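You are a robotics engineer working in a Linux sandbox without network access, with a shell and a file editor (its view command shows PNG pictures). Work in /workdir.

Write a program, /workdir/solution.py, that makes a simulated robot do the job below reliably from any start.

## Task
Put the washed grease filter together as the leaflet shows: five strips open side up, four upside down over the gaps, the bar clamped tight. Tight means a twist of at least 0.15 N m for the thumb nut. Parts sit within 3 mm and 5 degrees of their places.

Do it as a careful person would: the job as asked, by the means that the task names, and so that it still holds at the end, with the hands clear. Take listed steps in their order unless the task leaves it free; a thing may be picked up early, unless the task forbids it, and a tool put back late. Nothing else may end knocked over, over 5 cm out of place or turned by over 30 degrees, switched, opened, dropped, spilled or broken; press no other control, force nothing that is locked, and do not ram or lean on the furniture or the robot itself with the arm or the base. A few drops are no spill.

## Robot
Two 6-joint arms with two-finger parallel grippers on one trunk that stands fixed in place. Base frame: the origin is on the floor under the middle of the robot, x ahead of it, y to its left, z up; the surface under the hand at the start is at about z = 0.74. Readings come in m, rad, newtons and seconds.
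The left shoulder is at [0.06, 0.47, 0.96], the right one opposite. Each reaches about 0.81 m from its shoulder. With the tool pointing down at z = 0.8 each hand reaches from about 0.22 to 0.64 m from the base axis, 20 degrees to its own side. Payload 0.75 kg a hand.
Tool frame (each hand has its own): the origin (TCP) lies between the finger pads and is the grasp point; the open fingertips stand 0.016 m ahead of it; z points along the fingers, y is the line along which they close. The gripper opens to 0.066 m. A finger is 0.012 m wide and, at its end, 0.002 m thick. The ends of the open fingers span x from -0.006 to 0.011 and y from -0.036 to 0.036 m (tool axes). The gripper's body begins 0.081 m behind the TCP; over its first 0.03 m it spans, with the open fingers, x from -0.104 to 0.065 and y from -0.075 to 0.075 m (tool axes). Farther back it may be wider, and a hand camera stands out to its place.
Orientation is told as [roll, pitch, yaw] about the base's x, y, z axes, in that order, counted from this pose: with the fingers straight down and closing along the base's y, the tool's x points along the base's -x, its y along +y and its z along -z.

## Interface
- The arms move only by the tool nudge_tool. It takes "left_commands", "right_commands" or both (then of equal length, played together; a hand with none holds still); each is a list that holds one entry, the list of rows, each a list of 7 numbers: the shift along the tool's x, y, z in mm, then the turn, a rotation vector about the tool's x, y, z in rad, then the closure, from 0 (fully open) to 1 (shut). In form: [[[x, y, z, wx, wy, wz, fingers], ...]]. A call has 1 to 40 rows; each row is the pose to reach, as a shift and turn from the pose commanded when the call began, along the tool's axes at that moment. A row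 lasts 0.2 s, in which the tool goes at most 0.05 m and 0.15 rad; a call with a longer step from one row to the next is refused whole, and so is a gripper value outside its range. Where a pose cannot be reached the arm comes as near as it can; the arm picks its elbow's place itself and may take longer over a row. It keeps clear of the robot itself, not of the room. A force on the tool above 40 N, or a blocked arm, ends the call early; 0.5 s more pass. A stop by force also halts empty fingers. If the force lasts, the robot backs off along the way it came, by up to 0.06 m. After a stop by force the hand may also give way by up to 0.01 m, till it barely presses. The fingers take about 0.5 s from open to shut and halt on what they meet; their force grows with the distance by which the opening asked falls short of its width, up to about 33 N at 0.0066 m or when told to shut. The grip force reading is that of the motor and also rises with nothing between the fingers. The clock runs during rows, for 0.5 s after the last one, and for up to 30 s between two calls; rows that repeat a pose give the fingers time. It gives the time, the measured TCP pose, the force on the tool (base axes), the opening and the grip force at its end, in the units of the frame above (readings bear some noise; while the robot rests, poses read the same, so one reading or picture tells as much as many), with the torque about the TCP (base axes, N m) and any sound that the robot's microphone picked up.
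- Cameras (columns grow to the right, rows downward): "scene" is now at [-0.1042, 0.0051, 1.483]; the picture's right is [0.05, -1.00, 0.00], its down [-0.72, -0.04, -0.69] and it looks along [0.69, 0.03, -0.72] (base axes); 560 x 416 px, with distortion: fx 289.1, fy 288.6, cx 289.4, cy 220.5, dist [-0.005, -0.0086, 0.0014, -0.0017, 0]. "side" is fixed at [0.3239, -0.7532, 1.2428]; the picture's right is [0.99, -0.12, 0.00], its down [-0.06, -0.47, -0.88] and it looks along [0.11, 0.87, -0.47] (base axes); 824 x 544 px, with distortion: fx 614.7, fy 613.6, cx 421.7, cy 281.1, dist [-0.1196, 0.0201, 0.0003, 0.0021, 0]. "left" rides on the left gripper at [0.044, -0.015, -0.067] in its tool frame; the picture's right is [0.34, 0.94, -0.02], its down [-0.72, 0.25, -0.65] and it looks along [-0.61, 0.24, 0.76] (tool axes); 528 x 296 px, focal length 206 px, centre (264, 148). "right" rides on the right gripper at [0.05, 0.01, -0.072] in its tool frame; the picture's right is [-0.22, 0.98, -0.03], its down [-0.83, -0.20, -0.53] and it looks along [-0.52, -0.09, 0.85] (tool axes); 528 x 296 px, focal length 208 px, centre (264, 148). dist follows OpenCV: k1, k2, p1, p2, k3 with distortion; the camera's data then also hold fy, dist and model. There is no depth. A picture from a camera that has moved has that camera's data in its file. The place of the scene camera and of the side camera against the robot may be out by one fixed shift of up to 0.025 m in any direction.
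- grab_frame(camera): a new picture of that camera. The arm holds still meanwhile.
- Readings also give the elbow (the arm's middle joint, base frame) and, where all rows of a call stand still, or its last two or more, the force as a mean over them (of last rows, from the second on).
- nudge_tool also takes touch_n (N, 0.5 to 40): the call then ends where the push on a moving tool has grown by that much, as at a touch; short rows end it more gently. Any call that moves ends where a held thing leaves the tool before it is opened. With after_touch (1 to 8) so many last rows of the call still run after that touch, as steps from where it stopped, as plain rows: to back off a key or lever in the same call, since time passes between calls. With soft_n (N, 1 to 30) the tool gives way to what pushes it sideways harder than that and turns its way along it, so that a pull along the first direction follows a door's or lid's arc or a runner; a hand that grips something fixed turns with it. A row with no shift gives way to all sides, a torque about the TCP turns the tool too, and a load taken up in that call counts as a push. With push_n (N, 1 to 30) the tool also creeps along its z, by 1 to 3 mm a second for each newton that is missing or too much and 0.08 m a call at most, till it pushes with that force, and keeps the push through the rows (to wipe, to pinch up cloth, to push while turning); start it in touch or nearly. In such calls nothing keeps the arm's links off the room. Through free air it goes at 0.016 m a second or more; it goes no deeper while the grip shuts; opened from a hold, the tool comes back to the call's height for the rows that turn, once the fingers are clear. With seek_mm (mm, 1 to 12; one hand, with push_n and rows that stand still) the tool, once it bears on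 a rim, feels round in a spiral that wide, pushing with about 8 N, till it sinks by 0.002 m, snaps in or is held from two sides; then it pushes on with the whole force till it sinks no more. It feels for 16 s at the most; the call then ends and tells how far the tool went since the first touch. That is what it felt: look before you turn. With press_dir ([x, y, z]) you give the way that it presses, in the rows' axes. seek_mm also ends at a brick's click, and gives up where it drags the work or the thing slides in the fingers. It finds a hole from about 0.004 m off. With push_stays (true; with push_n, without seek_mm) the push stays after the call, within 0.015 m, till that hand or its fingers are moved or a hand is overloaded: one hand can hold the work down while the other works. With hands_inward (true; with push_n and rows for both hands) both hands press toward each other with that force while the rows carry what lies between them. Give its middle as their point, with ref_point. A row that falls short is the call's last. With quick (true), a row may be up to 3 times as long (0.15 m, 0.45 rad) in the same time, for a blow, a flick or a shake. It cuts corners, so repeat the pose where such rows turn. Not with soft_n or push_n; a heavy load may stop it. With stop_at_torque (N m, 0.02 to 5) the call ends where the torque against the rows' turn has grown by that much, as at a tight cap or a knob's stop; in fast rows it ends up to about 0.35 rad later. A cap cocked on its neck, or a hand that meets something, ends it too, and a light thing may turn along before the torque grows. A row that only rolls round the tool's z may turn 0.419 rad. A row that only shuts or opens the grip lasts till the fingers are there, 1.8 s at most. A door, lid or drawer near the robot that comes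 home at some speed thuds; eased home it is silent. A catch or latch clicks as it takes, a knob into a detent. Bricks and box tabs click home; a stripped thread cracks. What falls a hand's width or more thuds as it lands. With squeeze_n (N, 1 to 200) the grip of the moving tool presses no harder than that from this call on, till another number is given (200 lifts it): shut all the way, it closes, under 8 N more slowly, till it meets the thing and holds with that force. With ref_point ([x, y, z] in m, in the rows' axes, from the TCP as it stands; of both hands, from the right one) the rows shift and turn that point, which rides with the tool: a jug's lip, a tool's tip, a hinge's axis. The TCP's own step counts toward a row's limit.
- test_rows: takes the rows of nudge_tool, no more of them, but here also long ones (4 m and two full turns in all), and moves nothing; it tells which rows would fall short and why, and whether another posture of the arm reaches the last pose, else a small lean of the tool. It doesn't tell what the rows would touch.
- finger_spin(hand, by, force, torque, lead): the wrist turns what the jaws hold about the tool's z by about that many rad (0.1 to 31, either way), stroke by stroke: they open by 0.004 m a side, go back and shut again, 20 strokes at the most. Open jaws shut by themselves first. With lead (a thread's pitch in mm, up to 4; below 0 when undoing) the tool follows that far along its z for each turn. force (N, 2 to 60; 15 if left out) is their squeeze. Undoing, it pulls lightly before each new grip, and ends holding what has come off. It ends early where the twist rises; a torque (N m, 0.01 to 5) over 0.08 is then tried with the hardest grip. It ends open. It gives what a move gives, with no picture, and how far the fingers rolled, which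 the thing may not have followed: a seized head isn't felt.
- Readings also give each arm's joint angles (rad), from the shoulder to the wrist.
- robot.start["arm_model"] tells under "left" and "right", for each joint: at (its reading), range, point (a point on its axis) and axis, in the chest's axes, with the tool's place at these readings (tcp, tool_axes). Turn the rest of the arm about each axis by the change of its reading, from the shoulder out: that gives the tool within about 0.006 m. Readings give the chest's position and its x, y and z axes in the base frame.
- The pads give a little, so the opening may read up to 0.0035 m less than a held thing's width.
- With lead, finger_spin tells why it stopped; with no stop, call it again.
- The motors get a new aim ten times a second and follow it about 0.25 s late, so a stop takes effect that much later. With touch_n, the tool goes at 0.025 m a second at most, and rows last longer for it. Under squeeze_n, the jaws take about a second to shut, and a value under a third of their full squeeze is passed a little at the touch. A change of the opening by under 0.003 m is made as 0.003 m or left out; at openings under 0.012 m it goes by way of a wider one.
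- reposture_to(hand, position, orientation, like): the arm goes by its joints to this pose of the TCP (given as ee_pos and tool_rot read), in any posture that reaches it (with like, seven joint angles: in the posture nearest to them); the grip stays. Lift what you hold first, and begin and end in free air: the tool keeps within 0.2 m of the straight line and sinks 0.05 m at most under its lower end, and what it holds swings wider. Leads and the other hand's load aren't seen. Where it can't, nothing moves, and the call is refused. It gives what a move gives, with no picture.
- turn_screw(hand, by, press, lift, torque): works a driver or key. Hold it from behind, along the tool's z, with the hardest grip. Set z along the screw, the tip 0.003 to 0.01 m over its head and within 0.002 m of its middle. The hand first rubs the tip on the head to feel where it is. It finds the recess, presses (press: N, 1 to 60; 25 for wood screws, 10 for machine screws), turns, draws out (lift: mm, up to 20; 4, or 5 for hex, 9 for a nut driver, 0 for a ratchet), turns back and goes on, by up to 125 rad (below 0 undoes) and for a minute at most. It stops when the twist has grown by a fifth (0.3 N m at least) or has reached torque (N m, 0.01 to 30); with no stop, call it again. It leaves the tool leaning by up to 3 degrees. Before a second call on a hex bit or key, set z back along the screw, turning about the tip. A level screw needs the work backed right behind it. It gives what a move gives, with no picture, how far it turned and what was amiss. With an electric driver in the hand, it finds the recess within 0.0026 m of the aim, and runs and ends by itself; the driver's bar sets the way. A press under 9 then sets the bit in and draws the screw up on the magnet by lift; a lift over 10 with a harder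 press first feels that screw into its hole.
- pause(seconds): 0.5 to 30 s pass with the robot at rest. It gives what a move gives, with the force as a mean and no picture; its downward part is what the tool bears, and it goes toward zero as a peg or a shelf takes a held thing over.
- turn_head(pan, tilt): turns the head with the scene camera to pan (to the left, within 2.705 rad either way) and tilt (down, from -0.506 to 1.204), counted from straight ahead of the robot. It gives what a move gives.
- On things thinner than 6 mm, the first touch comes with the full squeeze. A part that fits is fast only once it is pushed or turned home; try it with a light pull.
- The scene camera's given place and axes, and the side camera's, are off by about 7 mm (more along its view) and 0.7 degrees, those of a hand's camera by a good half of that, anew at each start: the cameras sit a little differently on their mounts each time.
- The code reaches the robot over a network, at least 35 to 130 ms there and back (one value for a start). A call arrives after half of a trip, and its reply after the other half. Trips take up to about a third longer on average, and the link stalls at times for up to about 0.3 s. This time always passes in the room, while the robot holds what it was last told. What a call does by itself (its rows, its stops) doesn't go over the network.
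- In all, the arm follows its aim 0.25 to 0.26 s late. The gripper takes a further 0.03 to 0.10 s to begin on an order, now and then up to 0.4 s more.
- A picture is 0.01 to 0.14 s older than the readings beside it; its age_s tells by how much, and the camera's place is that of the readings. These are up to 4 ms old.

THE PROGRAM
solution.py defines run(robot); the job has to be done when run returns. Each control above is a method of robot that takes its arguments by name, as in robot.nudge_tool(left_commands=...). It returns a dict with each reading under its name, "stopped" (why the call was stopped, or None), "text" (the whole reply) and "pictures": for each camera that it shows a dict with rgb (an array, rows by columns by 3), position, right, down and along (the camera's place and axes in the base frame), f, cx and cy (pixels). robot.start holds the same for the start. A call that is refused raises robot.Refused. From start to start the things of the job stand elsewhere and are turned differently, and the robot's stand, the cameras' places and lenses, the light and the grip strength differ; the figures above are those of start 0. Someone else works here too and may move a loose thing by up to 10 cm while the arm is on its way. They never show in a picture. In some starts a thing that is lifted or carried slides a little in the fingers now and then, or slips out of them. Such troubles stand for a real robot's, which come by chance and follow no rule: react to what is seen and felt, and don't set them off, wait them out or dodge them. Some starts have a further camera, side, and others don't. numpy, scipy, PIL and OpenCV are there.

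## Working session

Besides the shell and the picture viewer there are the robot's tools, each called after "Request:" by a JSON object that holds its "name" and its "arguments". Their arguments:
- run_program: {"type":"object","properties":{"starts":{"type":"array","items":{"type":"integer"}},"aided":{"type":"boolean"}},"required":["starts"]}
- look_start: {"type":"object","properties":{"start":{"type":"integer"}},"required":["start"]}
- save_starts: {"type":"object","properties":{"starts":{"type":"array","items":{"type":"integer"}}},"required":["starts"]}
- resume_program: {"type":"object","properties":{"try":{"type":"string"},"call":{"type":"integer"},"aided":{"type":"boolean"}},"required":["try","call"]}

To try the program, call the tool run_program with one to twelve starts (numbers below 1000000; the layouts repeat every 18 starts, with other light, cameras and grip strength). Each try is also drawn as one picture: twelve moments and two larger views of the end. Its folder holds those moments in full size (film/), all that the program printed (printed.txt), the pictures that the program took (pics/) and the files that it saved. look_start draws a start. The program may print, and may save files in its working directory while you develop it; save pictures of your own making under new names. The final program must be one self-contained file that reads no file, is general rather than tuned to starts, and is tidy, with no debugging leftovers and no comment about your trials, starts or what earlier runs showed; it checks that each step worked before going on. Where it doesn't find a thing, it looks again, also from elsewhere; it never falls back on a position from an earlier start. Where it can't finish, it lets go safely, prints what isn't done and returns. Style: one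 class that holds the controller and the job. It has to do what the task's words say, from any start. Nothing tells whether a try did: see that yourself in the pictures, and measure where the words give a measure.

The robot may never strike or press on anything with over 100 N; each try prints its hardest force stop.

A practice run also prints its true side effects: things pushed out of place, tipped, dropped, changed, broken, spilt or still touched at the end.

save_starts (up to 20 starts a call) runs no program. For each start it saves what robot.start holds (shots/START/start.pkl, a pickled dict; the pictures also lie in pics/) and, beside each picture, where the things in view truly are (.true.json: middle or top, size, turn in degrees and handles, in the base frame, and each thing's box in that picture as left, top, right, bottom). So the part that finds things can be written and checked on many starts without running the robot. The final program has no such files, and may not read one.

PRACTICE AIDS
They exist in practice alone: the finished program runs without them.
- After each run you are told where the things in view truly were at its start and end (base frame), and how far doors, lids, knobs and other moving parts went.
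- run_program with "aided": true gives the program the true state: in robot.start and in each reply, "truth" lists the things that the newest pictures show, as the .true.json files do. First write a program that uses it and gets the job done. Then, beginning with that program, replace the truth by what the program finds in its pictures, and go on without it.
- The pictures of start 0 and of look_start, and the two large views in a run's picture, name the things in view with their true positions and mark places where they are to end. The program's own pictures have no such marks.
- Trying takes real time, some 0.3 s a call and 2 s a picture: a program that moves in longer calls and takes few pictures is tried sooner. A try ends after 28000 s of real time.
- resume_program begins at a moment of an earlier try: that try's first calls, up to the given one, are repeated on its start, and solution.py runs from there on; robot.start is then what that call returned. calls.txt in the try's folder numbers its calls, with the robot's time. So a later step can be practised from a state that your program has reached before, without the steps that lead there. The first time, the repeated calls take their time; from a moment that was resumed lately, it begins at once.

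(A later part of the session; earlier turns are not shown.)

```bash
cd /workdir && ls . src dev runs && wc -l src/*.py dev/*.py && cat src/a_geometry.py
```

```text
.:
dev
pics
runs
shots
solution.py
src
start0
v

dev:
an1.py
base0.py
cal0.pkl
cal1.pkl
cal10.pkl
cal13.pkl
cal2.pkl
cal3.pkl
data.py
e1.py
e2.py
f1.py
f2.py
f3.py
fv.pkl
fv2.pkl
g1.py
g2.py
harness.py
k1.py
kin.py
lib.py
mk.sh
mont.py
t1.py
t2.py
t3.py
t4.py
t5.py
t6.py
t7.py
vis0.py

runs:
002_start0
003_start0
003_start1
005_start0
005_start1
005_start10
005_start13
005_start2
005_start3
006_start0
006_start1
006_start2
007_start0
008_start1
009_start0

src:
a_geometry.py
b_vision.py
c_job.py
d_motion.py
e_find.py
f_plan.py
g_handle.py
   378 src/a_geometry.py
   323 src/b_vision.py
   138 src/c_job.py
   147 src/d_motion.py
   142 src/e_find.py
    62 src/f_plan.py
    89 src/g_handle.py
    17 dev/an1.py
    28 dev/base0.py
     9 dev/data.py
    14 dev/e1.py
     8 dev/e2.py
     9 dev/f1.py
    20 dev/f2.py
    18 dev/f3.py
    62 dev/g1.py
    13 dev/g2.py
    40 dev/harness.py
    34 dev/k1.py
    98 dev/kin.py
    78 dev/lib.py
    13 dev/mont.py
    20 dev/t1.py
    16 dev/t2.py
    16 dev/t3.py
    34 dev/t4.py
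    34 dev/t5.py
    17 dev/t6.py
     9 dev/t7.py
   165 dev/vis0.py
  2051 total
"""Puts a baffle grease filter together: nine strips, the clamp bar and two thumb nuts.

All parts are found by fitting edge models to pictures. The filter's frame and the robot's
own fingers serve as the targets on which the arms and the hand cameras are calibrated.
Poses are 4 x 4 matrices in the base frame, lengths are metres unless said otherwise.
"""
import itertools
from types import SimpleNamespace as Record

import cv2
import numpy as np
from scipy.optimize import least_squares
from scipy.spatial.transform import Rotation

HANDS = {"left": 1, "right": -1}
OTHER = {"left": "right", "right": "left"}
JOINTS = [0, 1, 3, 4, 5, 6]
DOWN = np.diag([-1.0, 1.0, -1.0, 1.0])
WRIST = 0.2
REACH = 0.58
FULL_REACH = 0.598
OPEN = 0.066
TIP = np.array([0.0036, 0.0, 0.016])

# The filter's proportions. Its size is measured, as a factor on these.
PITCH = 0.05
FRAME = Record(x=0.1461, y=0.0912, top=0.0281, inner_x=0.11685, inner_y=0.08645, ledge_y=0.06915,
               ledge=0.00235, block_y=0.07585, block_top=0.0259, stud_x=0.1315, stud_r=0.0026,
               stud_top=0.048, upper=0.0108)
PINCH = 1.0
STRIP = Record(x=0.0852, y=0.0154, z=0.0084, wall=0.0009, width=0.0319)
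BAR = Record(x=0.1455, y=0.0115, top=0.003, grip_x=0.036, grip_y=0.0066, grip_top=0.0262,
             hole_r=0.004)
NUT = Record(r=0.0131, hub=0.0046, top=0.017, hole_r=0.0032)
BOARD = Record(x=0.408, y=0.155, z=0.012)

# Camera stations for the left hand; the right one's are their mirror images.
# On the frame: the aim's shift along it, the eye's offset from the aim, the hand's yaw.
CALIBRATION_VIEWS = ((0.03, -0.12, 0.05, 0.32, 0.0), (0.06, -0.02, 0.1, 0.24, 0.5),
                     (0.02, -0.18, 0.02, 0.2, -0.2), (0.05, -0.08, 0.2, 0.24, -1.2),
                     (0.05, -0.02, 0.06, 0.24, -1.7), (0.04, -0.08, 0.04, 0.27, 1.5),
                     (0.04, -0.02, 0.06, 0.28, 2.6), (0.02, -0.08, 0.0, 0.25, 3.2),
                     (0.04, -0.1, 0.14, 0.26, 0.3))
# Over the table: the aim's x and y, how far ahead of it the eye is, the hand's yaw.
SURVEY_VIEWS = ((0.27, 0.08, -0.03, 0.0), (0.42, 0.08, -0.06, 0.0), (0.57, 0.08, -0.14, 0.0),
                (0.25, 0.3, 0.02, -1.4), (0.42, 0.22, 0.0, -1.4), (0.55, 0.32, -0.04, -1.4),
                (0.42, 0.42, 0.0, -1.4), (0.26, 0.5, 0.0, 0.0), (0.42, 0.5, -0.06, 0.0),
                (0.58, 0.48, -0.08, 0.0))
WORK_AREA = ((0.1, 0.8), (-0.65, 0.75))


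# ---------------------------------------------------------------- poses

def rigid(rotation, position):
    matrix = np.eye(4)
    matrix[:3, :3], matrix[:3, 3] = rotation, position
    return matrix


def shift(x=0.0, y=0.0, z=0.0):
    return rigid(np.eye(3), (x, y, z))


def turn(x=0.0, y=0.0, z=0.0):
    return rigid(cv2.Rodrigues(np.array([x, y, z], float))[0], 0.0)


def inverse(pose):
    return rigid(pose[:3, :3].T, -pose[:3, :3].T @ pose[:3, 3])


def from_vector(vector):
    return shift(*vector[:3]) @ turn(*vector[3:])


def to_vector(pose):
    return np.r_[pose[:3, 3], Rotation.from_matrix(pose[:3, :3]).as_rotvec()]


def apply(pose, points):
    return np.asarray(points) @ pose[:3, :3].T + pose[:3, 3]


def adjoint(pose):
    """Carries small shifts and turns from the axes of pose into the axes it is given in."""
    rotation = pose[:3, :3]
    return np.block([[rotation, np.cross(pose[:3, 3], rotation.T).T], [np.zeros((3, 3)), rotation]])


def between(start, end, share):
    return start @ from_vector(share * to_vector(inverse(start) @ end))


def line(start, end, step=0.008):
    count = int(np.ceil(norm((end - start)[:3, 3]) / step))
    return [between(start, end, (k + 1) / count) for k in range(count)]


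def heading(pose):
    return np.arctan2(pose[1, 0], pose[0, 0])


def norm(vectors):
    return np.linalg.norm(vectors, axis=-1)


def unit(vectors):
    return vectors / (norm(vectors)[..., None] + 1e-12)


def spread(across, up, lean, swing, pose=None):
    """The root of a pose's covariance in its own axes, told about its z or else the vertical."""
    root = np.diag([across, across, up, lean, lean, swing])
    return root if pose is None else adjoint(rigid(pose[:3, :3].T, 0.0)) @ root


# ---------------------------------------------------------------- kinematics

def chain_of(start, hand):
    model, chest = start["arm_model"][hand], np.array(start["chest position"])
    axes = Rotation.from_matrix(np.array(model["tool_axes"]).T).as_matrix()
    return Record(at=np.array(model["at"])[JOINTS], limits=np.array(model["range"])[JOINTS],
                  points=np.array(model["point"])[JOINTS] + chest,
                  axes=unit(np.array(model["axis"])[JOINTS]),
                  tool=rigid(axes, np.array(model["tcp"]) + chest))


def forward(chain, angles, with_jacobian=False):
    pose, axes, points = np.eye(4), [], []
    for axis, point, angle in zip(chain.axes, chain.points, angles - chain.at):
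        axes.append(pose[:3, :3] @ axis)
        points.append(apply(pose, point))
        rotation = cv2.Rodrigues(axis * angle)[0]
        pose = pose @ rigid(rotation, point - rotation @ point)
    pose = pose @ chain.tool
    if not with_jacobian:
        return pose
    return pose, np.c_[np.cross(axes, pose[:3, 3] - points), axes].T


def backward(chain, pose, angles):
    """The joint angles near the given ones that bring the tool to pose."""
    for _ in range(40):
        reached, jacobian = forward(chain, angles, True)
        error = np.r_[(pose - reached)[:3, 3], to_vector(pose @ inverse(reached))[3:]]
        if np.abs(error).max() < 1e-6:
            break
        step = np.linalg.solve(jacobian.T @ jacobian + 1e-6 * np.eye(6), jacobian.T @ error)
        angles = angles + step / max(1.0, np.abs(step).max() / 0.5)
    return angles


def wrist_of(pose):
    return pose[:3, 3] - WRIST * pose[:3, 2]


def stretch(chain, pose):
    return norm(wrist_of(pose) - chain.points[1])


def in_range(chain, angles, margin):
    return ((angles > chain.limits[:, 0] + margin) & (angles < chain.limits[:, 1] - margin)).all()


def give(chain, angles):
    """How far each joint hangs off its aim, and how far friction lets it trail, in rad."""
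    load = 0.042 * max(norm((wrist_of(forward(chain, angles)) - chain.points[1])[:2]) - 0.2, 0.07)
    return (np.array([0.0, 0.005 + load, 0.011, 0.0, 0.001, 0.0]),
            np.array([0.004, load, 0.008, 0.003, 0.002, 0.006]))


def posture(chain, pose, reach=REACH, margin=0.12):
    """Joint angles for pose with the elbow up and the wrist bent down, or None."""
    if not 0.17 < stretch(chain, pose) < reach:
        return None
    way = wrist_of(pose) - chain.points[1]
    angles = np.array([np.arctan2(way[1], way[0]) * chain.axes[0, 2], 0.3, 1.4, 0.0, 1.4, 0.0])
    reached, jacobian = forward(chain, angles, True)
    angles[5] = to_vector(pose @ inverse(reached))[3:] @ jacobian[3:, 5]
    angles = backward(chain, pose, angles)
    angles[5] = (angles[5] + np.pi) % (2 * np.pi) - np.pi
    exact = np.abs(forward(chain, angles) - pose).max() < 1e-4
    usual = abs(angles[3]) < 1.4 and angles[4] > 0.3
    return angles if exact and usual and in_range(chain, angles, margin) else None


# ---------------------------------------------------------------- shapes

def box(x, y, z):
    return np.sort(np.array([x, y, z], float).T, axis=0)


def corners(solid):
    return np.array(list(itertools.product(*solid.T)))


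def box_edges(solid):
    return [(a, b) for a, b in itertools.combinations(corners(solid), 2) if (a != b).sum() == 1]


def ring(x, z, radius, count):
    angles = np.linspace(0, 2 * np.pi, count + 1)
    radius = 2 * radius / (1 + np.cos(np.pi / count))
    points = np.c_[x + radius * np.cos(angles), radius * np.sin(angles), np.full(count + 1, z)]
    return list(zip(points, points[1:]))


def shape_of(edges, solids, size=1.0, rods=(), dark=()):
    """Edges, the boxes that hide them, upright rods (x, radius, foot, top) and black spots."""
    edges = size * np.array(edges, float)
    return Record(edges=edges, solids=size * np.reshape(solids, (-1, 2, 3)),
                  rods=size * np.reshape(rods, (-1, 4)), dark=size * np.reshape(dark, (-1, 3)),
                  bounds=np.array([edges.min((0, 1)), edges.max((0, 1))]))


def frame_shape(size):
    f, edges, solids, rods = FRAME, [], [], []
    outline = [(-0.00805, f.ledge), (-0.00805, 0.0211), (-0.00585, f.block_top),
               (0.00585, f.block_top), (0.00805, 0.0211), (0.00805, f.ledge)]
    for side in (-1, 1):
        x, y, inner_x, inner_y = side * np.array([f.x, f.y, f.inner_x, f.inner_y])
        solids += [box((inner_x, x), (-y, y), (0, f.top)), box((-x, x), (inner_y, y), (0, f.top)),
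                   box((-x, x), (side * f.ledge_y, y), (0, f.ledge))]
        for b, z in ((f.inner_y, f.top), (f.ledge_y, 0)):
            edges.append(((inner_x, -b, z), (inner_x, b, z)))
        for b, z in ((inner_y, f.top), (inner_y, f.ledge), (side * f.ledge_y, f.ledge)):
            edges.append(((-inner_x, b, z), (inner_x, b, z)))
        for a in (-inner_x, inner_x):
            edges += [((a, inner_y, f.ledge), (a, inner_y, f.top)),
                      ((a, inner_y, f.ledge), (a, side * f.ledge_y, f.ledge))]
        for middle in (np.arange(4) - 1.5) * PITCH:
            face = np.array([(middle + a, side * f.block_y, z) for a, z in outline])
            back = np.array([(middle + a, inner_y, z) for a, z in outline])
            edges += [(ends[k - 1], ends[k]) for ends in (face, back) for k in range(6)]
            edges += [(face[k], back[k]) for k in (0, 2, 3, 5)]
            solids += [box((middle - a, middle + a), (side * f.block_y, y), (0, z))
                       for a, z in outline[3:5]]
        rods.append((side * f.stud_x, f.stud_r, f.top, f.stud_top))
        edges += ring(side * f.stud_x, f.stud_top, f.stud_r, 6)
    return shape_of(edges + box_edges(box((-f.x, f.x), (-f.y, f.y), (0, f.top))), solids, size, rods)


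def strip_shape(size, roll=0.0):
    """A channel along x, open side up unless rolled over."""
    x, y, z, wall = STRIP.x, STRIP.y, STRIP.z, STRIP.wall
    edges, solids = [], [box((-x, x), (-y, y), (-z, wall - z))]
    for side in (-1, 1):
        solids.append(box((-x, x), (side * y, side * (y - wall)), (-z, z)))
        edges += [((-x, side * b, c), (x, side * b, c))
                  for b, c in ((y, z), (y, -z), (y - wall, wall - z))]
        end = [(side * x, b, c) for b, c in ((-y, z), (-y, -z), (y, -z), (y, z))]
        edges += zip(end, end[1:])
    edges, solids = apply(turn(x=roll), edges), np.sort(apply(turn(x=roll), solids), axis=1)
    foot = (0, 0, edges[..., 2].min())
    return shape_of(edges - foot, solids - foot, size)


def bar_shape(size):
    """A flat plate along x with two holes and a black grip."""
    solids = [box((-BAR.x, BAR.x), (-BAR.y, BAR.y), (0, BAR.top)),
              box((-BAR.grip_x, BAR.grip_x), (-BAR.grip_y, BAR.grip_y), (BAR.top, BAR.grip_top))]
    edges = [(a, b) for solid in solids for a, b in box_edges(solid) if a[2] > 0]
    for side in (-1, 1):
        edges += ring(side * FRAME.stud_x, BAR.top, BAR.hole_r, 8)
    return shape_of(edges, solids, size, dark=[(x, 0, 0.02) for x in (-0.025, 0, 0.025)])


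def nut_shape(size):
    """A knurled disc that stands on a narrow hub."""
    edges = ring(0, NUT.hub, NUT.r, 20) + ring(0, NUT.top, NUT.r, 20) + ring(0, NUT.top, NUT.hole_r, 8)
    dark = [(x, y, 0.011) for x in (-0.005, 0.005) for y in (-0.005, 0.005)]
    return shape_of(edges, [], size, [(0, NUT.r, NUT.hub, NUT.top)], dark)


def board_shape(size):
    solid = box((-BOARD.x, BOARD.x), (-BOARD.y, BOARD.y), (-BOARD.z, 0))
    return shape_of([(a, b) for a, b in box_edges(solid) if a[2] == 0], [solid], size)


def finger_hulls(gap):
    """Convex pieces that wrap the fingers, in the tool's axes."""
    wedge = [(x, y, 16) for x in (-1.5, 8.5) for y in (0, 2.3)]
    wedge += [(x, y, -46) for x in (-24, 21.5) for y in (5, 29)]
    heel = [(x, y, z) for y in (4, 29)
            for x, z in ((16, -24), (27, -40), (29, -46), (27, -54), (24, -64), (-30, -64), (-26, -46))]
    return [(np.array(piece) / 1000 + (0, gap / 2, 0)) * (1, side, 1)
            for piece in (wedge, heel) for side in (-1, 1)]


def body_hulls():
    """Boxes that wrap the rest of a hand: slide, wrist, bracket and camera."""
    return [corners(box(*sides)) / 1000 for sides in (
        ((-28, 28), (-77, 77), (-105, -62)), ((-40, 32), (-35, 35), (-230, -100)),
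        ((-106, -25), (-28, 28), (-135, -81)), ((25, 72), (-32, 32), (-96, -62)))]


def finger_outline(gap):
    """Points on the fingers' silhouette and its directions, with the finger to one same side."""
    points, directions = [], []
    for side in (-1, 1):
        path = np.array([(-21.1, 5.5, -39.9), (-1.2, 0, 16), (8.4, 0, 16), (8.4, 2.2, 16),
                         (14.7, 15.5, -14.9)])
        path = (path / 1000 + (0, gap / 2, 0)) * (1, side, 1)
        for a, b, count in zip(path, path[1:], (30, 8, 0, 24)):
            points += [a + (b - a) * t for t in np.linspace(0.12, 0.9, count)]
            directions += [side * unit(a - b)] * count
    return np.array(points), np.array(directions)


def lattice(solid, spacing):
    return np.array(list(itertools.product(
        *(np.linspace(a, b, int((b - a) / spacing) + 2) for a, b in solid.T))))


def hand_points(gap):
    """Points on a hand's surface, the fingertips' first."""
    points = [(TIP[0] + x, side * (gap / 2 + y), TIP[2] - back)
              for back in (0, 0.003, 0.006, 0.009, 0.012, 0.016, 0.02, 0.026, 0.034, 0.045, 0.06)
              for x in (-0.0048 - 0.36 * back, 0, 0.0048 + 0.21 * back)
              for y in (0, 0.0022 + 0.43 * back) for side in (-1, 1)]
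    return np.concatenate([points, *(lattice(hull[[0, -1]], 0.04) for hull in body_hulls())])


def distances(points, pose, solids):
    """How far points are from the nearest of some boxes; below nought inside."""
    local = apply(inverse(pose), points)[..., None, :]
    return np.maximum(solids[:, 0] - local, local - solids[:, 1]).max(-1).min(-1)


def grasps_at(places, headings, width, extra=0.0):
    """Tool poses in a part's axes with the fingertips at one of the places, upright or leaning."""
    return [Record(pose=shift(*place) @ turn(z=angle) @ turn(y=lean) @ DOWN @ shift(*-TIP),
                   width=width, opening=max(width + 0.0075, 0.0125), lean=lean,
                   cost=extra + 6 * lean ** 2 + 0.5 * max(lean, 0) + cost)
            for *place, cost in places for angle in headings
            for lean in (0, -0.14, 0.14, -0.28, 0.28, -0.4, 0.4, -0.5, 0.5)]


def kinds_of(size):
    """For each kind of part its shape, its grasps and the turns that leave it as it is."""
    half, full = (0, np.pi), np.arange(16) * np.pi / 8

    def along_strip(y):
        return [(size * x, size * y, size * 2 * STRIP.z - depth, 900 * x * x + cost)
                for x in np.arange(-3, 4) * 0.015 for depth, cost in ((0.011, 0), (0.007, 1.2))]

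    across = grasps_at(along_strip(0), half, size * STRIP.width)
    by_wall = grasps_at(along_strip(-STRIP.y) + along_strip(STRIP.y), half, 0.0012, PINCH)
    by_grip = grasps_at([(size * x, 0, size * BAR.grip_top - depth, 3000 * x * x + cost)
                         for x in np.arange(-2, 3) * 0.01 for depth, cost in ((0.016, 0), (0.01, 1.2))],
                        half, size * 2 * BAR.grip_y)
    by_rim = grasps_at([(0, 0, size * NUT.top - depth, cost) for depth, cost in ((0.01, 0), (0.006, 1.2))],
                       full, size * 2 * NUT.r)
    by_end = grasps_at([(size * side * FRAME.stud_x, size * y, size * FRAME.top - 0.0058, 200 * y * y)
                        for side in (-1, 1) for y in (-0.07, -0.05, -0.03, 0.03, 0.05, 0.07)],
                       (-np.pi / 2, np.pi / 2), size * (FRAME.x - FRAME.inner_x))
    return {name: Record(name=name, shape=shape, grasps=grasps, turns=[turn(z=a) for a in turns],
                         costs=np.array([grasp.cost for grasp in grasps]),
                         wrists=np.array([wrist_of(grasp.pose) for grasp in grasps]))
            for name, shape, grasps, turns in (
                ("lower strip", strip_shape(size), across + by_wall, half),
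                ("upper strip", strip_shape(size, np.pi), across, half),
                ("bar", bar_shape(size), by_grip, half),
                ("nut", nut_shape(size), by_rim, full),
                ("frame", frame_shape(size), by_end, (0,)))}


def seats_of(size):
    """The parts' places in the frame in the leaflet's order, and how deep each goes in."""
    rows = (("lower strip", np.arange(-2, 3) * PITCH, FRAME.ledge, FRAME.top),
            ("upper strip", np.arange(-1.5, 2) * PITCH, FRAME.upper, FRAME.top),
            ("bar", [0], FRAME.top, FRAME.stud_top),
            ("nut", [-FRAME.stud_x, FRAME.stud_x], FRAME.top + BAR.top, FRAME.stud_top))
    return [Record(name=name, pose=shift(size * x, 0, size * z) @ turn(z=np.pi / 2 * ("strip" in name)),
                   depth=size * (mouth - z), part=None,
                   done=False) for name, places, z, mouth in rows for x in places]
```

```bash
cd /workdir && cat src/b_vision.py
```

```text
# ---------------------------------------------------------------- pictures

def view_of(picture):
    """A picture without distortion, with its camera."""
    focal = np.array([picture["f"], picture.get("fy", picture["f"])])
    centre = np.array([picture["cx"], picture["cy"]]) - 0.5
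    rgb = np.ascontiguousarray(picture["rgb"])
    if picture.get("dist") is not None:
        matrix = np.array([[focal[0], 0, centre[0]], [0, focal[1], centre[1]], [0, 0, 1]])
        rgb = cv2.undistort(rgb, matrix, np.array(picture["dist"], float))
    lab = cv2.cvtColor(rgb.astype(np.float32) / 255, cv2.COLOR_RGB2Lab)
    gain = np.clip(70 / max(np.percentile(lab[..., 0], 85), 1), 0.8, 2.0)
    axes = Rotation.from_matrix(np.c_[picture["right"], picture["down"], picture["along"]])
    return Record(lab=lab * np.float32(gain * np.array([1, 1.5, 1.5])), focal=focal, centre=centre,
                  pose=rigid(axes.as_matrix(), picture["position"]),
                  free=np.ones(lab.shape[:2], np.uint8), field=None)


def project(view, points):
    """Pixels of points given in the camera's axes."""
    return points[..., :2] / np.maximum(points[..., 2:], 1e-3) * view.focal + view.centre


def pixels_of(view, points):
    return project(view, apply(inverse(view.pose), points))


def read(image, pixels, method=cv2.INTER_LINEAR):
    pixels = np.float32(pixels)
    return cv2.remap(image, pixels[..., 0], pixels[..., 1], method, borderMode=cv2.BORDER_REPLICATE)


def in_sight(view, pixels):
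    size = np.array(view.free.shape[::-1])
    inner = np.clip(np.rint(pixels), 3, size - 4).astype(int)
    return (np.abs(inner - pixels) <= 0.5).all(-1) & (view.free[inner[..., 1], inner[..., 0]] > 0)


def blank_out(view, hulls):
    """Marks what lies behind these convex bodies as unseen."""
    for hull in hulls:
        points = apply(inverse(view.pose), hull)
        if points[:, 2].mean() > 0:
            outline = cv2.convexHull(np.int32(np.rint(project(view, points))))
            cv2.fillConvexPoly(view.free, outline, 0)
            cv2.polylines(view.free, [outline], True, 0, 8)


def edge_field(view):
    """For each pixel the edge's strength, 0 to 1, as a vector at twice the angle of its normal."""
    if view.field is None:
        smooth = cv2.GaussianBlur(view.lab, (0, 0), 0.7)
        gx, gy = cv2.Sobel(smooth, -1, 1, 0) / 8, cv2.Sobel(smooth, -1, 0, 1) / 8
        field = np.dstack([(gx * gx - gy * gy).sum(2), 2 * (gx * gy).sum(2)])
        field = cv2.GaussianBlur(field, (0, 0), 0.7)
        view.field = field * (view.free / (norm(field) + 5.0))[..., None]
    return view.field


def hidden(points, eye, shape):
    """Which points the shape hides from the eye, all in the shape's axes."""
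    rays = eye - points
    rays = np.where(np.abs(rays) < 1e-9, 1e-9, rays)
    a = (shape.solids[:, 0] + 1.5e-4 - points[:, None]) / rays[:, None]
    b = (shape.solids[:, 1] - 1.5e-4 - points[:, None]) / rays[:, None]
    covered = (np.maximum(a, b).min(2).clip(max=1) > np.minimum(a, b).max(2).clip(min=0)).any(1)
    for x, radius, foot, top in shape.rods:
        a, b = (np.array([[foot + 1.5e-4], [top - 1.5e-4]]) - points[:, 2]) / rays[:, 2]
        enter, leave = np.minimum(a, b).clip(min=0), np.maximum(a, b).clip(max=1)
        start, way = points[:, :2] - (x, 0), rays[:, :2]
        nearest = np.clip(-(start * way).sum(1) / (way * way).sum(1), enter, leave)
        covered |= (leave > enter) & (norm(start + nearest[:, None] * way) < 0.97 * radius)
    return covered


def edge_samples(view, shape, pose, others=(), spacing=6):
    """Points on the edges that the view shows, in the shape's axes, their directions and edges."""
    to_camera = inverse(view.pose) @ pose
    eye, edges = inverse(to_camera)[:3, 3], [shape.edges]
    for x, radius, foot, top in shape.rods:
        a, b = radius * unit(np.array([-eye[1], eye[0] - x]))
        edges.append([[(x + s * a, s * b, foot), (x + s * a, s * b, top)] for s in (-1, 1)])
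    edges = np.concatenate(edges)
    ends = apply(to_camera, edges)
    depth = np.maximum(ends[..., 2], 0.05)
    length = norm(np.diff(ends[..., :2] / depth[..., None], axis=1)[:, 0]) * view.focal[0]
    counts = np.clip(np.ceil(length / spacing - 0.25), 0, 150).astype(int)
    index = np.repeat(np.arange(len(edges)), counts)
    t = (np.arange(len(index)) - (np.cumsum(counts) - counts)[index] + 0.5) / counts[index]
    t = t * depth[index, 0] / (t * depth[index, 0] + (1 - t) * depth[index, 1])
    directions = edges[index, 1] - edges[index, 0]
    points = edges[index, 0] + directions * t[:, None]
    seen = apply(to_camera, points)
    keep = (seen[:, 2] > 0.03) & in_sight(view, project(view, seen))
    keep[keep] = ~hidden(points[keep], eye, shape)
    for other in others:
        into = inverse(other.pose) @ pose
        keep[keep] = ~hidden(apply(into, points[keep]), apply(into, eye), other.shape)
    return points[keep], unit(directions[keep]), index[keep]


def edge_normals(view, pose, points, directions):
    pixels = pixels_of(view, apply(pose, points))
    along = unit(pixels_of(view, apply(pose, points + 1e-4 * directions)) - pixels)
    return pixels, along[:, ::-1] * (-1, 1)


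def edge_peaks(view, pixels, normals, reach, rising=False):
    """Where along each normal the colour changes fastest, and how far each such place counts."""
    steps = np.arange(-reach - 1.5, reach + 1.6, 0.5)
    line = pixels[:, None] + steps[:, None] * normals[:, None]
    along = (normals[:, ::-1] * (1, -1))[:, None]
    profile = np.mean([read(view.lab, line + k * along, cv2.INTER_CUBIC) for k in (-1.5, 0, 1.5)], 0)
    slope = (profile[:, 4:] + profile[:, 3:-1] - profile[:, 1:-3] - profile[:, :-4]) / 3
    slope = slope[..., 0].clip(min=0) if rising else norm(slope)
    a, b, c = slope[:, :-2], slope[:, 1:-1], slope[:, 2:]
    peak = np.where((b > a) & (b >= c), b, 0)
    offsets = steps[3:-3] + (peak > 0) * 0.25 * (c - a) / np.maximum(2 * b - a - c, 1e-6)
    return offsets, peak ** 2 / (peak ** 2 + 4) * np.sqrt(peak / (peak.max(1, keepdims=True) + 1e-6))


def align(views, sampler, pose, expected, root, widths=(2.0, 1.3, 0.9, 0.7), rising=False):
    """Draws a model's edges onto those in the pictures, held back toward the expected pose."""
    stiffness = np.linalg.inv(root @ root.T)
    for width in widths:
        batches = []
        for view in views:
            points, directions = sampler(view, pose)
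            if len(points):
                pixels, normals = edge_normals(view, pose, points, directions)
                peaks = edge_peaks(view, pixels, normals, np.ceil(2.5 * width + 1), rising)
                batches.append((view, points, pixels, normals, *peaks))
        if not batches:
            return Record(pose=pose, score=0.0, count=0, information=np.zeros((6, 6)))
        for _ in range(4):
            information, pull, matched = np.zeros((6, 6)), np.zeros(6), []
            for view, points, pixels, normals, offsets, strengths in batches:
                to_camera = inverse(view.pose) @ pose
                seen = apply(to_camera, points)
                misses = offsets - ((project(view, seen) - pixels) * normals).sum(1)[:, None]
                votes = strengths * np.exp(-0.5 * (misses / width) ** 2)
                total = votes.sum(1)
                weights = total / (total + 0.25)
                slope = normals * view.focal / seen[:, 2:]
                slope = np.c_[slope, -(slope * seen[:, :2]).sum(1) / seen[:, 2]] @ to_camera[:3, :3]
                jacobian = np.c_[slope, np.cross(points, slope)]
                weighted = jacobian.T * weights / (2 * width) ** 2
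                information += weighted @ jacobian
                pull += weighted @ ((votes * misses).sum(1) / (total + 1e-9))
                matched.extend(weights)
            pull -= stiffness @ to_vector(inverse(expected) @ pose)
            pose = pose @ from_vector(np.linalg.solve(information + stiffness, pull))
    return Record(pose=pose, score=np.mean(matched), count=len(matched), information=information)


def refine(views, shape, pose, root, others=(), expected=None, **options):
    def sampler(view, at):
        return edge_samples(view, shape, at, others)[:2]
    return align(views, sampler, pose, pose if expected is None else expected, root, **options)


def support(views, shape, pose, others=()):
    """How well the pictures bear out a pose, 0 to 1. A short edge that is missing counts too."""
    totals, counts = np.zeros((2, len(shape.edges) + 2 * len(shape.rods)))
    for view in views:
        points, directions, index = edge_samples(view, shape, pose, others, 4)
        if len(points):
            pixels, normals = edge_normals(view, pose, points, directions)
            offsets, strengths = edge_peaks(view, pixels, normals, 2)
            votes = (strengths * np.exp(-0.5 * offsets ** 2)).sum(1).clip(max=1)
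            doubled = np.c_[normals[:, 0] ** 2 - normals[:, 1] ** 2, 2 * normals.prod(1)]
            agreement = (unit(read(edge_field(view), pixels[None])[0]) * doubled).sum(1)
            np.add.at(totals, index, np.sqrt(votes) * agreement.clip(min=0))
            np.add.at(counts, index, 1)
    if counts.sum() < 12:
        return 0.0
    return np.exp(np.average(np.log((totals + 0.5) / (counts + 1)), weights=counts / (counts + 12)))


def best_views(views, shape, pose, count):
    """The views that show most of a shape, from near and from above."""
    def worth(view):
        way = view.pose[:3, 3] - pose[:3, 3]
        seen = in_sight(view, pixels_of(view, apply(pose, corners(shape.bounds))))
        return seen.mean() * way[2] / norm(way) ** 2
    return [view for view in sorted(views, key=worth, reverse=True)[:count] if worth(view) > 0]


def search(views, shape, pose, root, others=(), draws=1500):
    """The best fit within a spread around pose: random trials, narrowed down, then aligned."""
    batches, random = [], np.random.default_rng(0)
    for view in views:
        points, directions, _ = edge_samples(view, shape, pose, others)
        keep = random.permutation(len(points))[:max(60, 300 // len(views))]
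        if len(keep) > 5:
            _, normals = edge_normals(view, pose, points[keep], directions[keep])
            doubled = np.c_[normals[:, 0] ** 2 - normals[:, 1] ** 2, 2 * normals.prod(1)]
            batches.append((view, np.float32(points[keep]), np.float32(doubled)))
    trials = random.normal(size=(draws, root.shape[1]))
    for blur, scatter in ((3.0, 0.4), (2.0, 0.2), (1.4, 0.1), (1.0, 0.05), (0.8, 0.0)):
        moves = trials @ root.T
        turns = Rotation.from_rotvec(moves[:, 3:]).as_matrix()
        score, count = np.zeros(len(moves)), 1
        for view, points, doubled in batches:
            to_camera = inverse(view.pose) @ pose
            seen = points @ np.float32(to_camera[:3, :3] @ turns).transpose(0, 2, 1)
            seen += np.float32(apply(to_camera, moves[:, :3]))[:, None]
            field = read(cv2.GaussianBlur(edge_field(view), (0, 0), blur), project(view, seen))
            score += (field[..., 0] * doubled[:, 0] + field[..., 1] * doubled[:, 1]).clip(min=0).sum(1)
            count += len(points)
        trials = trials[np.argsort(0.002 * (trials ** 2).sum(1) - score / count)[:30]]
        if scatter:
            trials = np.repeat(trials, 20, axis=0)
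            trials = trials + scatter * random.normal(size=trials.shape)
    fits = [refine(views, shape, pose @ from_vector(root @ trial), root, others, pose)
            for trial in (trials[0], trials[15])]
    return max(fits, key=lambda fit: fit.score)


def fit_fingers(view, gap):
    """The tool's pose as a hand camera shows it, from the fingers' dark silhouette."""
    points, directions = finger_outline(gap)
    _, normals = edge_normals(view, np.eye(4), points, directions)
    place = np.zeros(3)
    for step, blur in ((0.003, 4.0), (0.0007, 1.5)):
        light = cv2.GaussianBlur(np.minimum(view.lab[..., 0], 40), (0, 0), blur)
        trials = place + step * np.array(list(itertools.product(range(-6, 7), repeat=3)))
        pixels = pixels_of(view, points + trials[:, None])
        contrast = read(light, pixels + blur * normals) - read(light, pixels - blur * normals)
        place = trials[contrast.mean(1).argmax()]
    root = adjoint(view.pose) @ spread(0.005, 0.006, 0.005, 0.005)
    return align([view], lambda *_: (points, directions), shift(*place), np.eye(4), root,
                 (3.0, 2.0, 1.2, 0.7, 0.5), rising=True)


def darkness(views, points):
    """The share of the sightings of these points in which they look black."""
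    shades = []
    for view in views:
        pixels = pixels_of(view, points)
        shades.extend(read(view.lab, pixels[None])[0, in_sight(view, pixels), 0])
    return np.mean(np.array(shades) < 38) if shades else 0.0


def plan_view(views, area, height, cell=0.002):
    """The views' edges and colours laid onto a level plane, steep and near views counting most."""
    x, y = np.meshgrid(np.arange(*area[0], cell), np.arange(*area[1], cell))
    grid = np.float32(np.dstack([x, y, np.full_like(x, height)]))
    field, colour, total = np.zeros(x.shape, complex), np.zeros(grid.shape), np.zeros(x.shape)
    for view in views:
        pixels = pixels_of(view, grid)
        distance = norm(grid - view.pose[:3, 3])
        weight = in_sight(view, pixels) * (view.pose[2, 3] - height) ** 3 / distance ** 4
        edge = read(edge_field(view), pixels)
        normal = np.sqrt(edge[..., 0] + 1j * edge[..., 1])
        along_y, along_x = np.gradient(pixels[..., 0] - 1j * pixels[..., 1])
        normal = (normal * along_x).real + 1j * (normal * along_y).real
        field += weight * norm(edge) * (normal / (np.abs(normal) + 1e-9)) ** 2
        colour += weight[..., None] * read(view.lab, pixels)
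        total += weight
    return Record(field=field / (total + 0.1), colour=np.float32(colour / (total[..., None] + 1e-9)),
                  seen=total > 0.1, corner=np.array([area[0][0], area[1][0]]), cell=cell)


def turned(plan, angle):
    """Lays a plan's x along a heading: a function for its images, and one from pixels to places."""
    rows, columns = plan.field.shape
    rotation = turn(z=angle)[:2, :2]
    size = np.int32(np.abs(rotation.T) @ (columns, rows))
    matrix = np.c_[rotation, np.array([columns, rows]) / 2 - rotation @ size / 2]

    def warp(image):
        return cv2.warpAffine(np.float32(image), matrix, tuple(size),
                              flags=cv2.INTER_LINEAR | cv2.WARP_INVERSE_MAP)
    return warp, lambda column, row: plan.corner + plan.cell * matrix @ (column, row, 1)


def line_evidence(plan, angle):
    """How much each cell of a plan looks like an edge along this heading."""
    strength = np.abs(plan.field)
    agreement = -(plan.field * np.exp(-2j * angle)).real / (strength + 1e-9)
    return strength * agreement.clip(min=0) ** 3


def summits(score, count):
    rows, columns = np.nonzero((score >= cv2.dilate(score, np.ones((7, 7)))) & (score > 0.05))
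    best = np.argsort(-score[rows, columns])[:count]
    return zip(score[rows, columns][best], columns[best], rows[best])


def rectangles(plan, half_length, half_width, count, headings=(0, np.pi)):
    """The likeliest level poses, at height nought, of a rectangle's outline in a plan."""
    a, b, found = round(half_length / plan.cell), round(half_width / plan.cell), []
    for angle in np.arange(*headings, 0.004 / half_length):
        warp, place = turned(plan, angle)
        sides = cv2.blur(warp(line_evidence(plan, angle)), (2 * a + 1, 3))
        ends = cv2.blur(warp(line_evidence(plan, angle + np.pi / 2)), (5, 2 * b + 1))
        score = (np.sqrt(np.abs(np.roll(sides, b, 0) * np.roll(sides, -b, 0)))
                 + max(0.25, b / a) * (np.roll(ends, a, 1) + np.roll(ends, -a, 1)))
        found += [(value, shift(*place(column, row)) @ turn(z=angle))
                  for value, column, row in summits(score, count)]
    chosen = []
    for _, pose in sorted(found, key=lambda entry: -entry[0]):
        offsets = [np.abs(inverse(other) @ pose) for other in chosen]
        if all(o[0, 3] > 0.03 or o[1, 3] > 0.008 or o[1, 0] > 0.2 for o in offsets):
            chosen.append(pose)
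        if len(chosen) == count:
            break
    return chosen


def dark_spots(plan, radius, count):
    """The likeliest places of a black disc in a plan."""
    light = np.float32(np.where(plan.seen, plan.colour[..., 0], 30).clip(25, 55) / 30)
    radius /= plan.cell
    size = 2 * int(1.5 * radius) + 1
    around = cv2.morphologyEx(light, cv2.MORPH_CLOSE,
                              cv2.getStructuringElement(cv2.MORPH_ELLIPSE, (size, size)))
    score = cv2.GaussianBlur(around - light, (0, 0), 0.6 * radius)
    return [shift(*(plan.corner + plan.cell * np.array([column, row])))
            for _, column, row in summits(score, count)]
```

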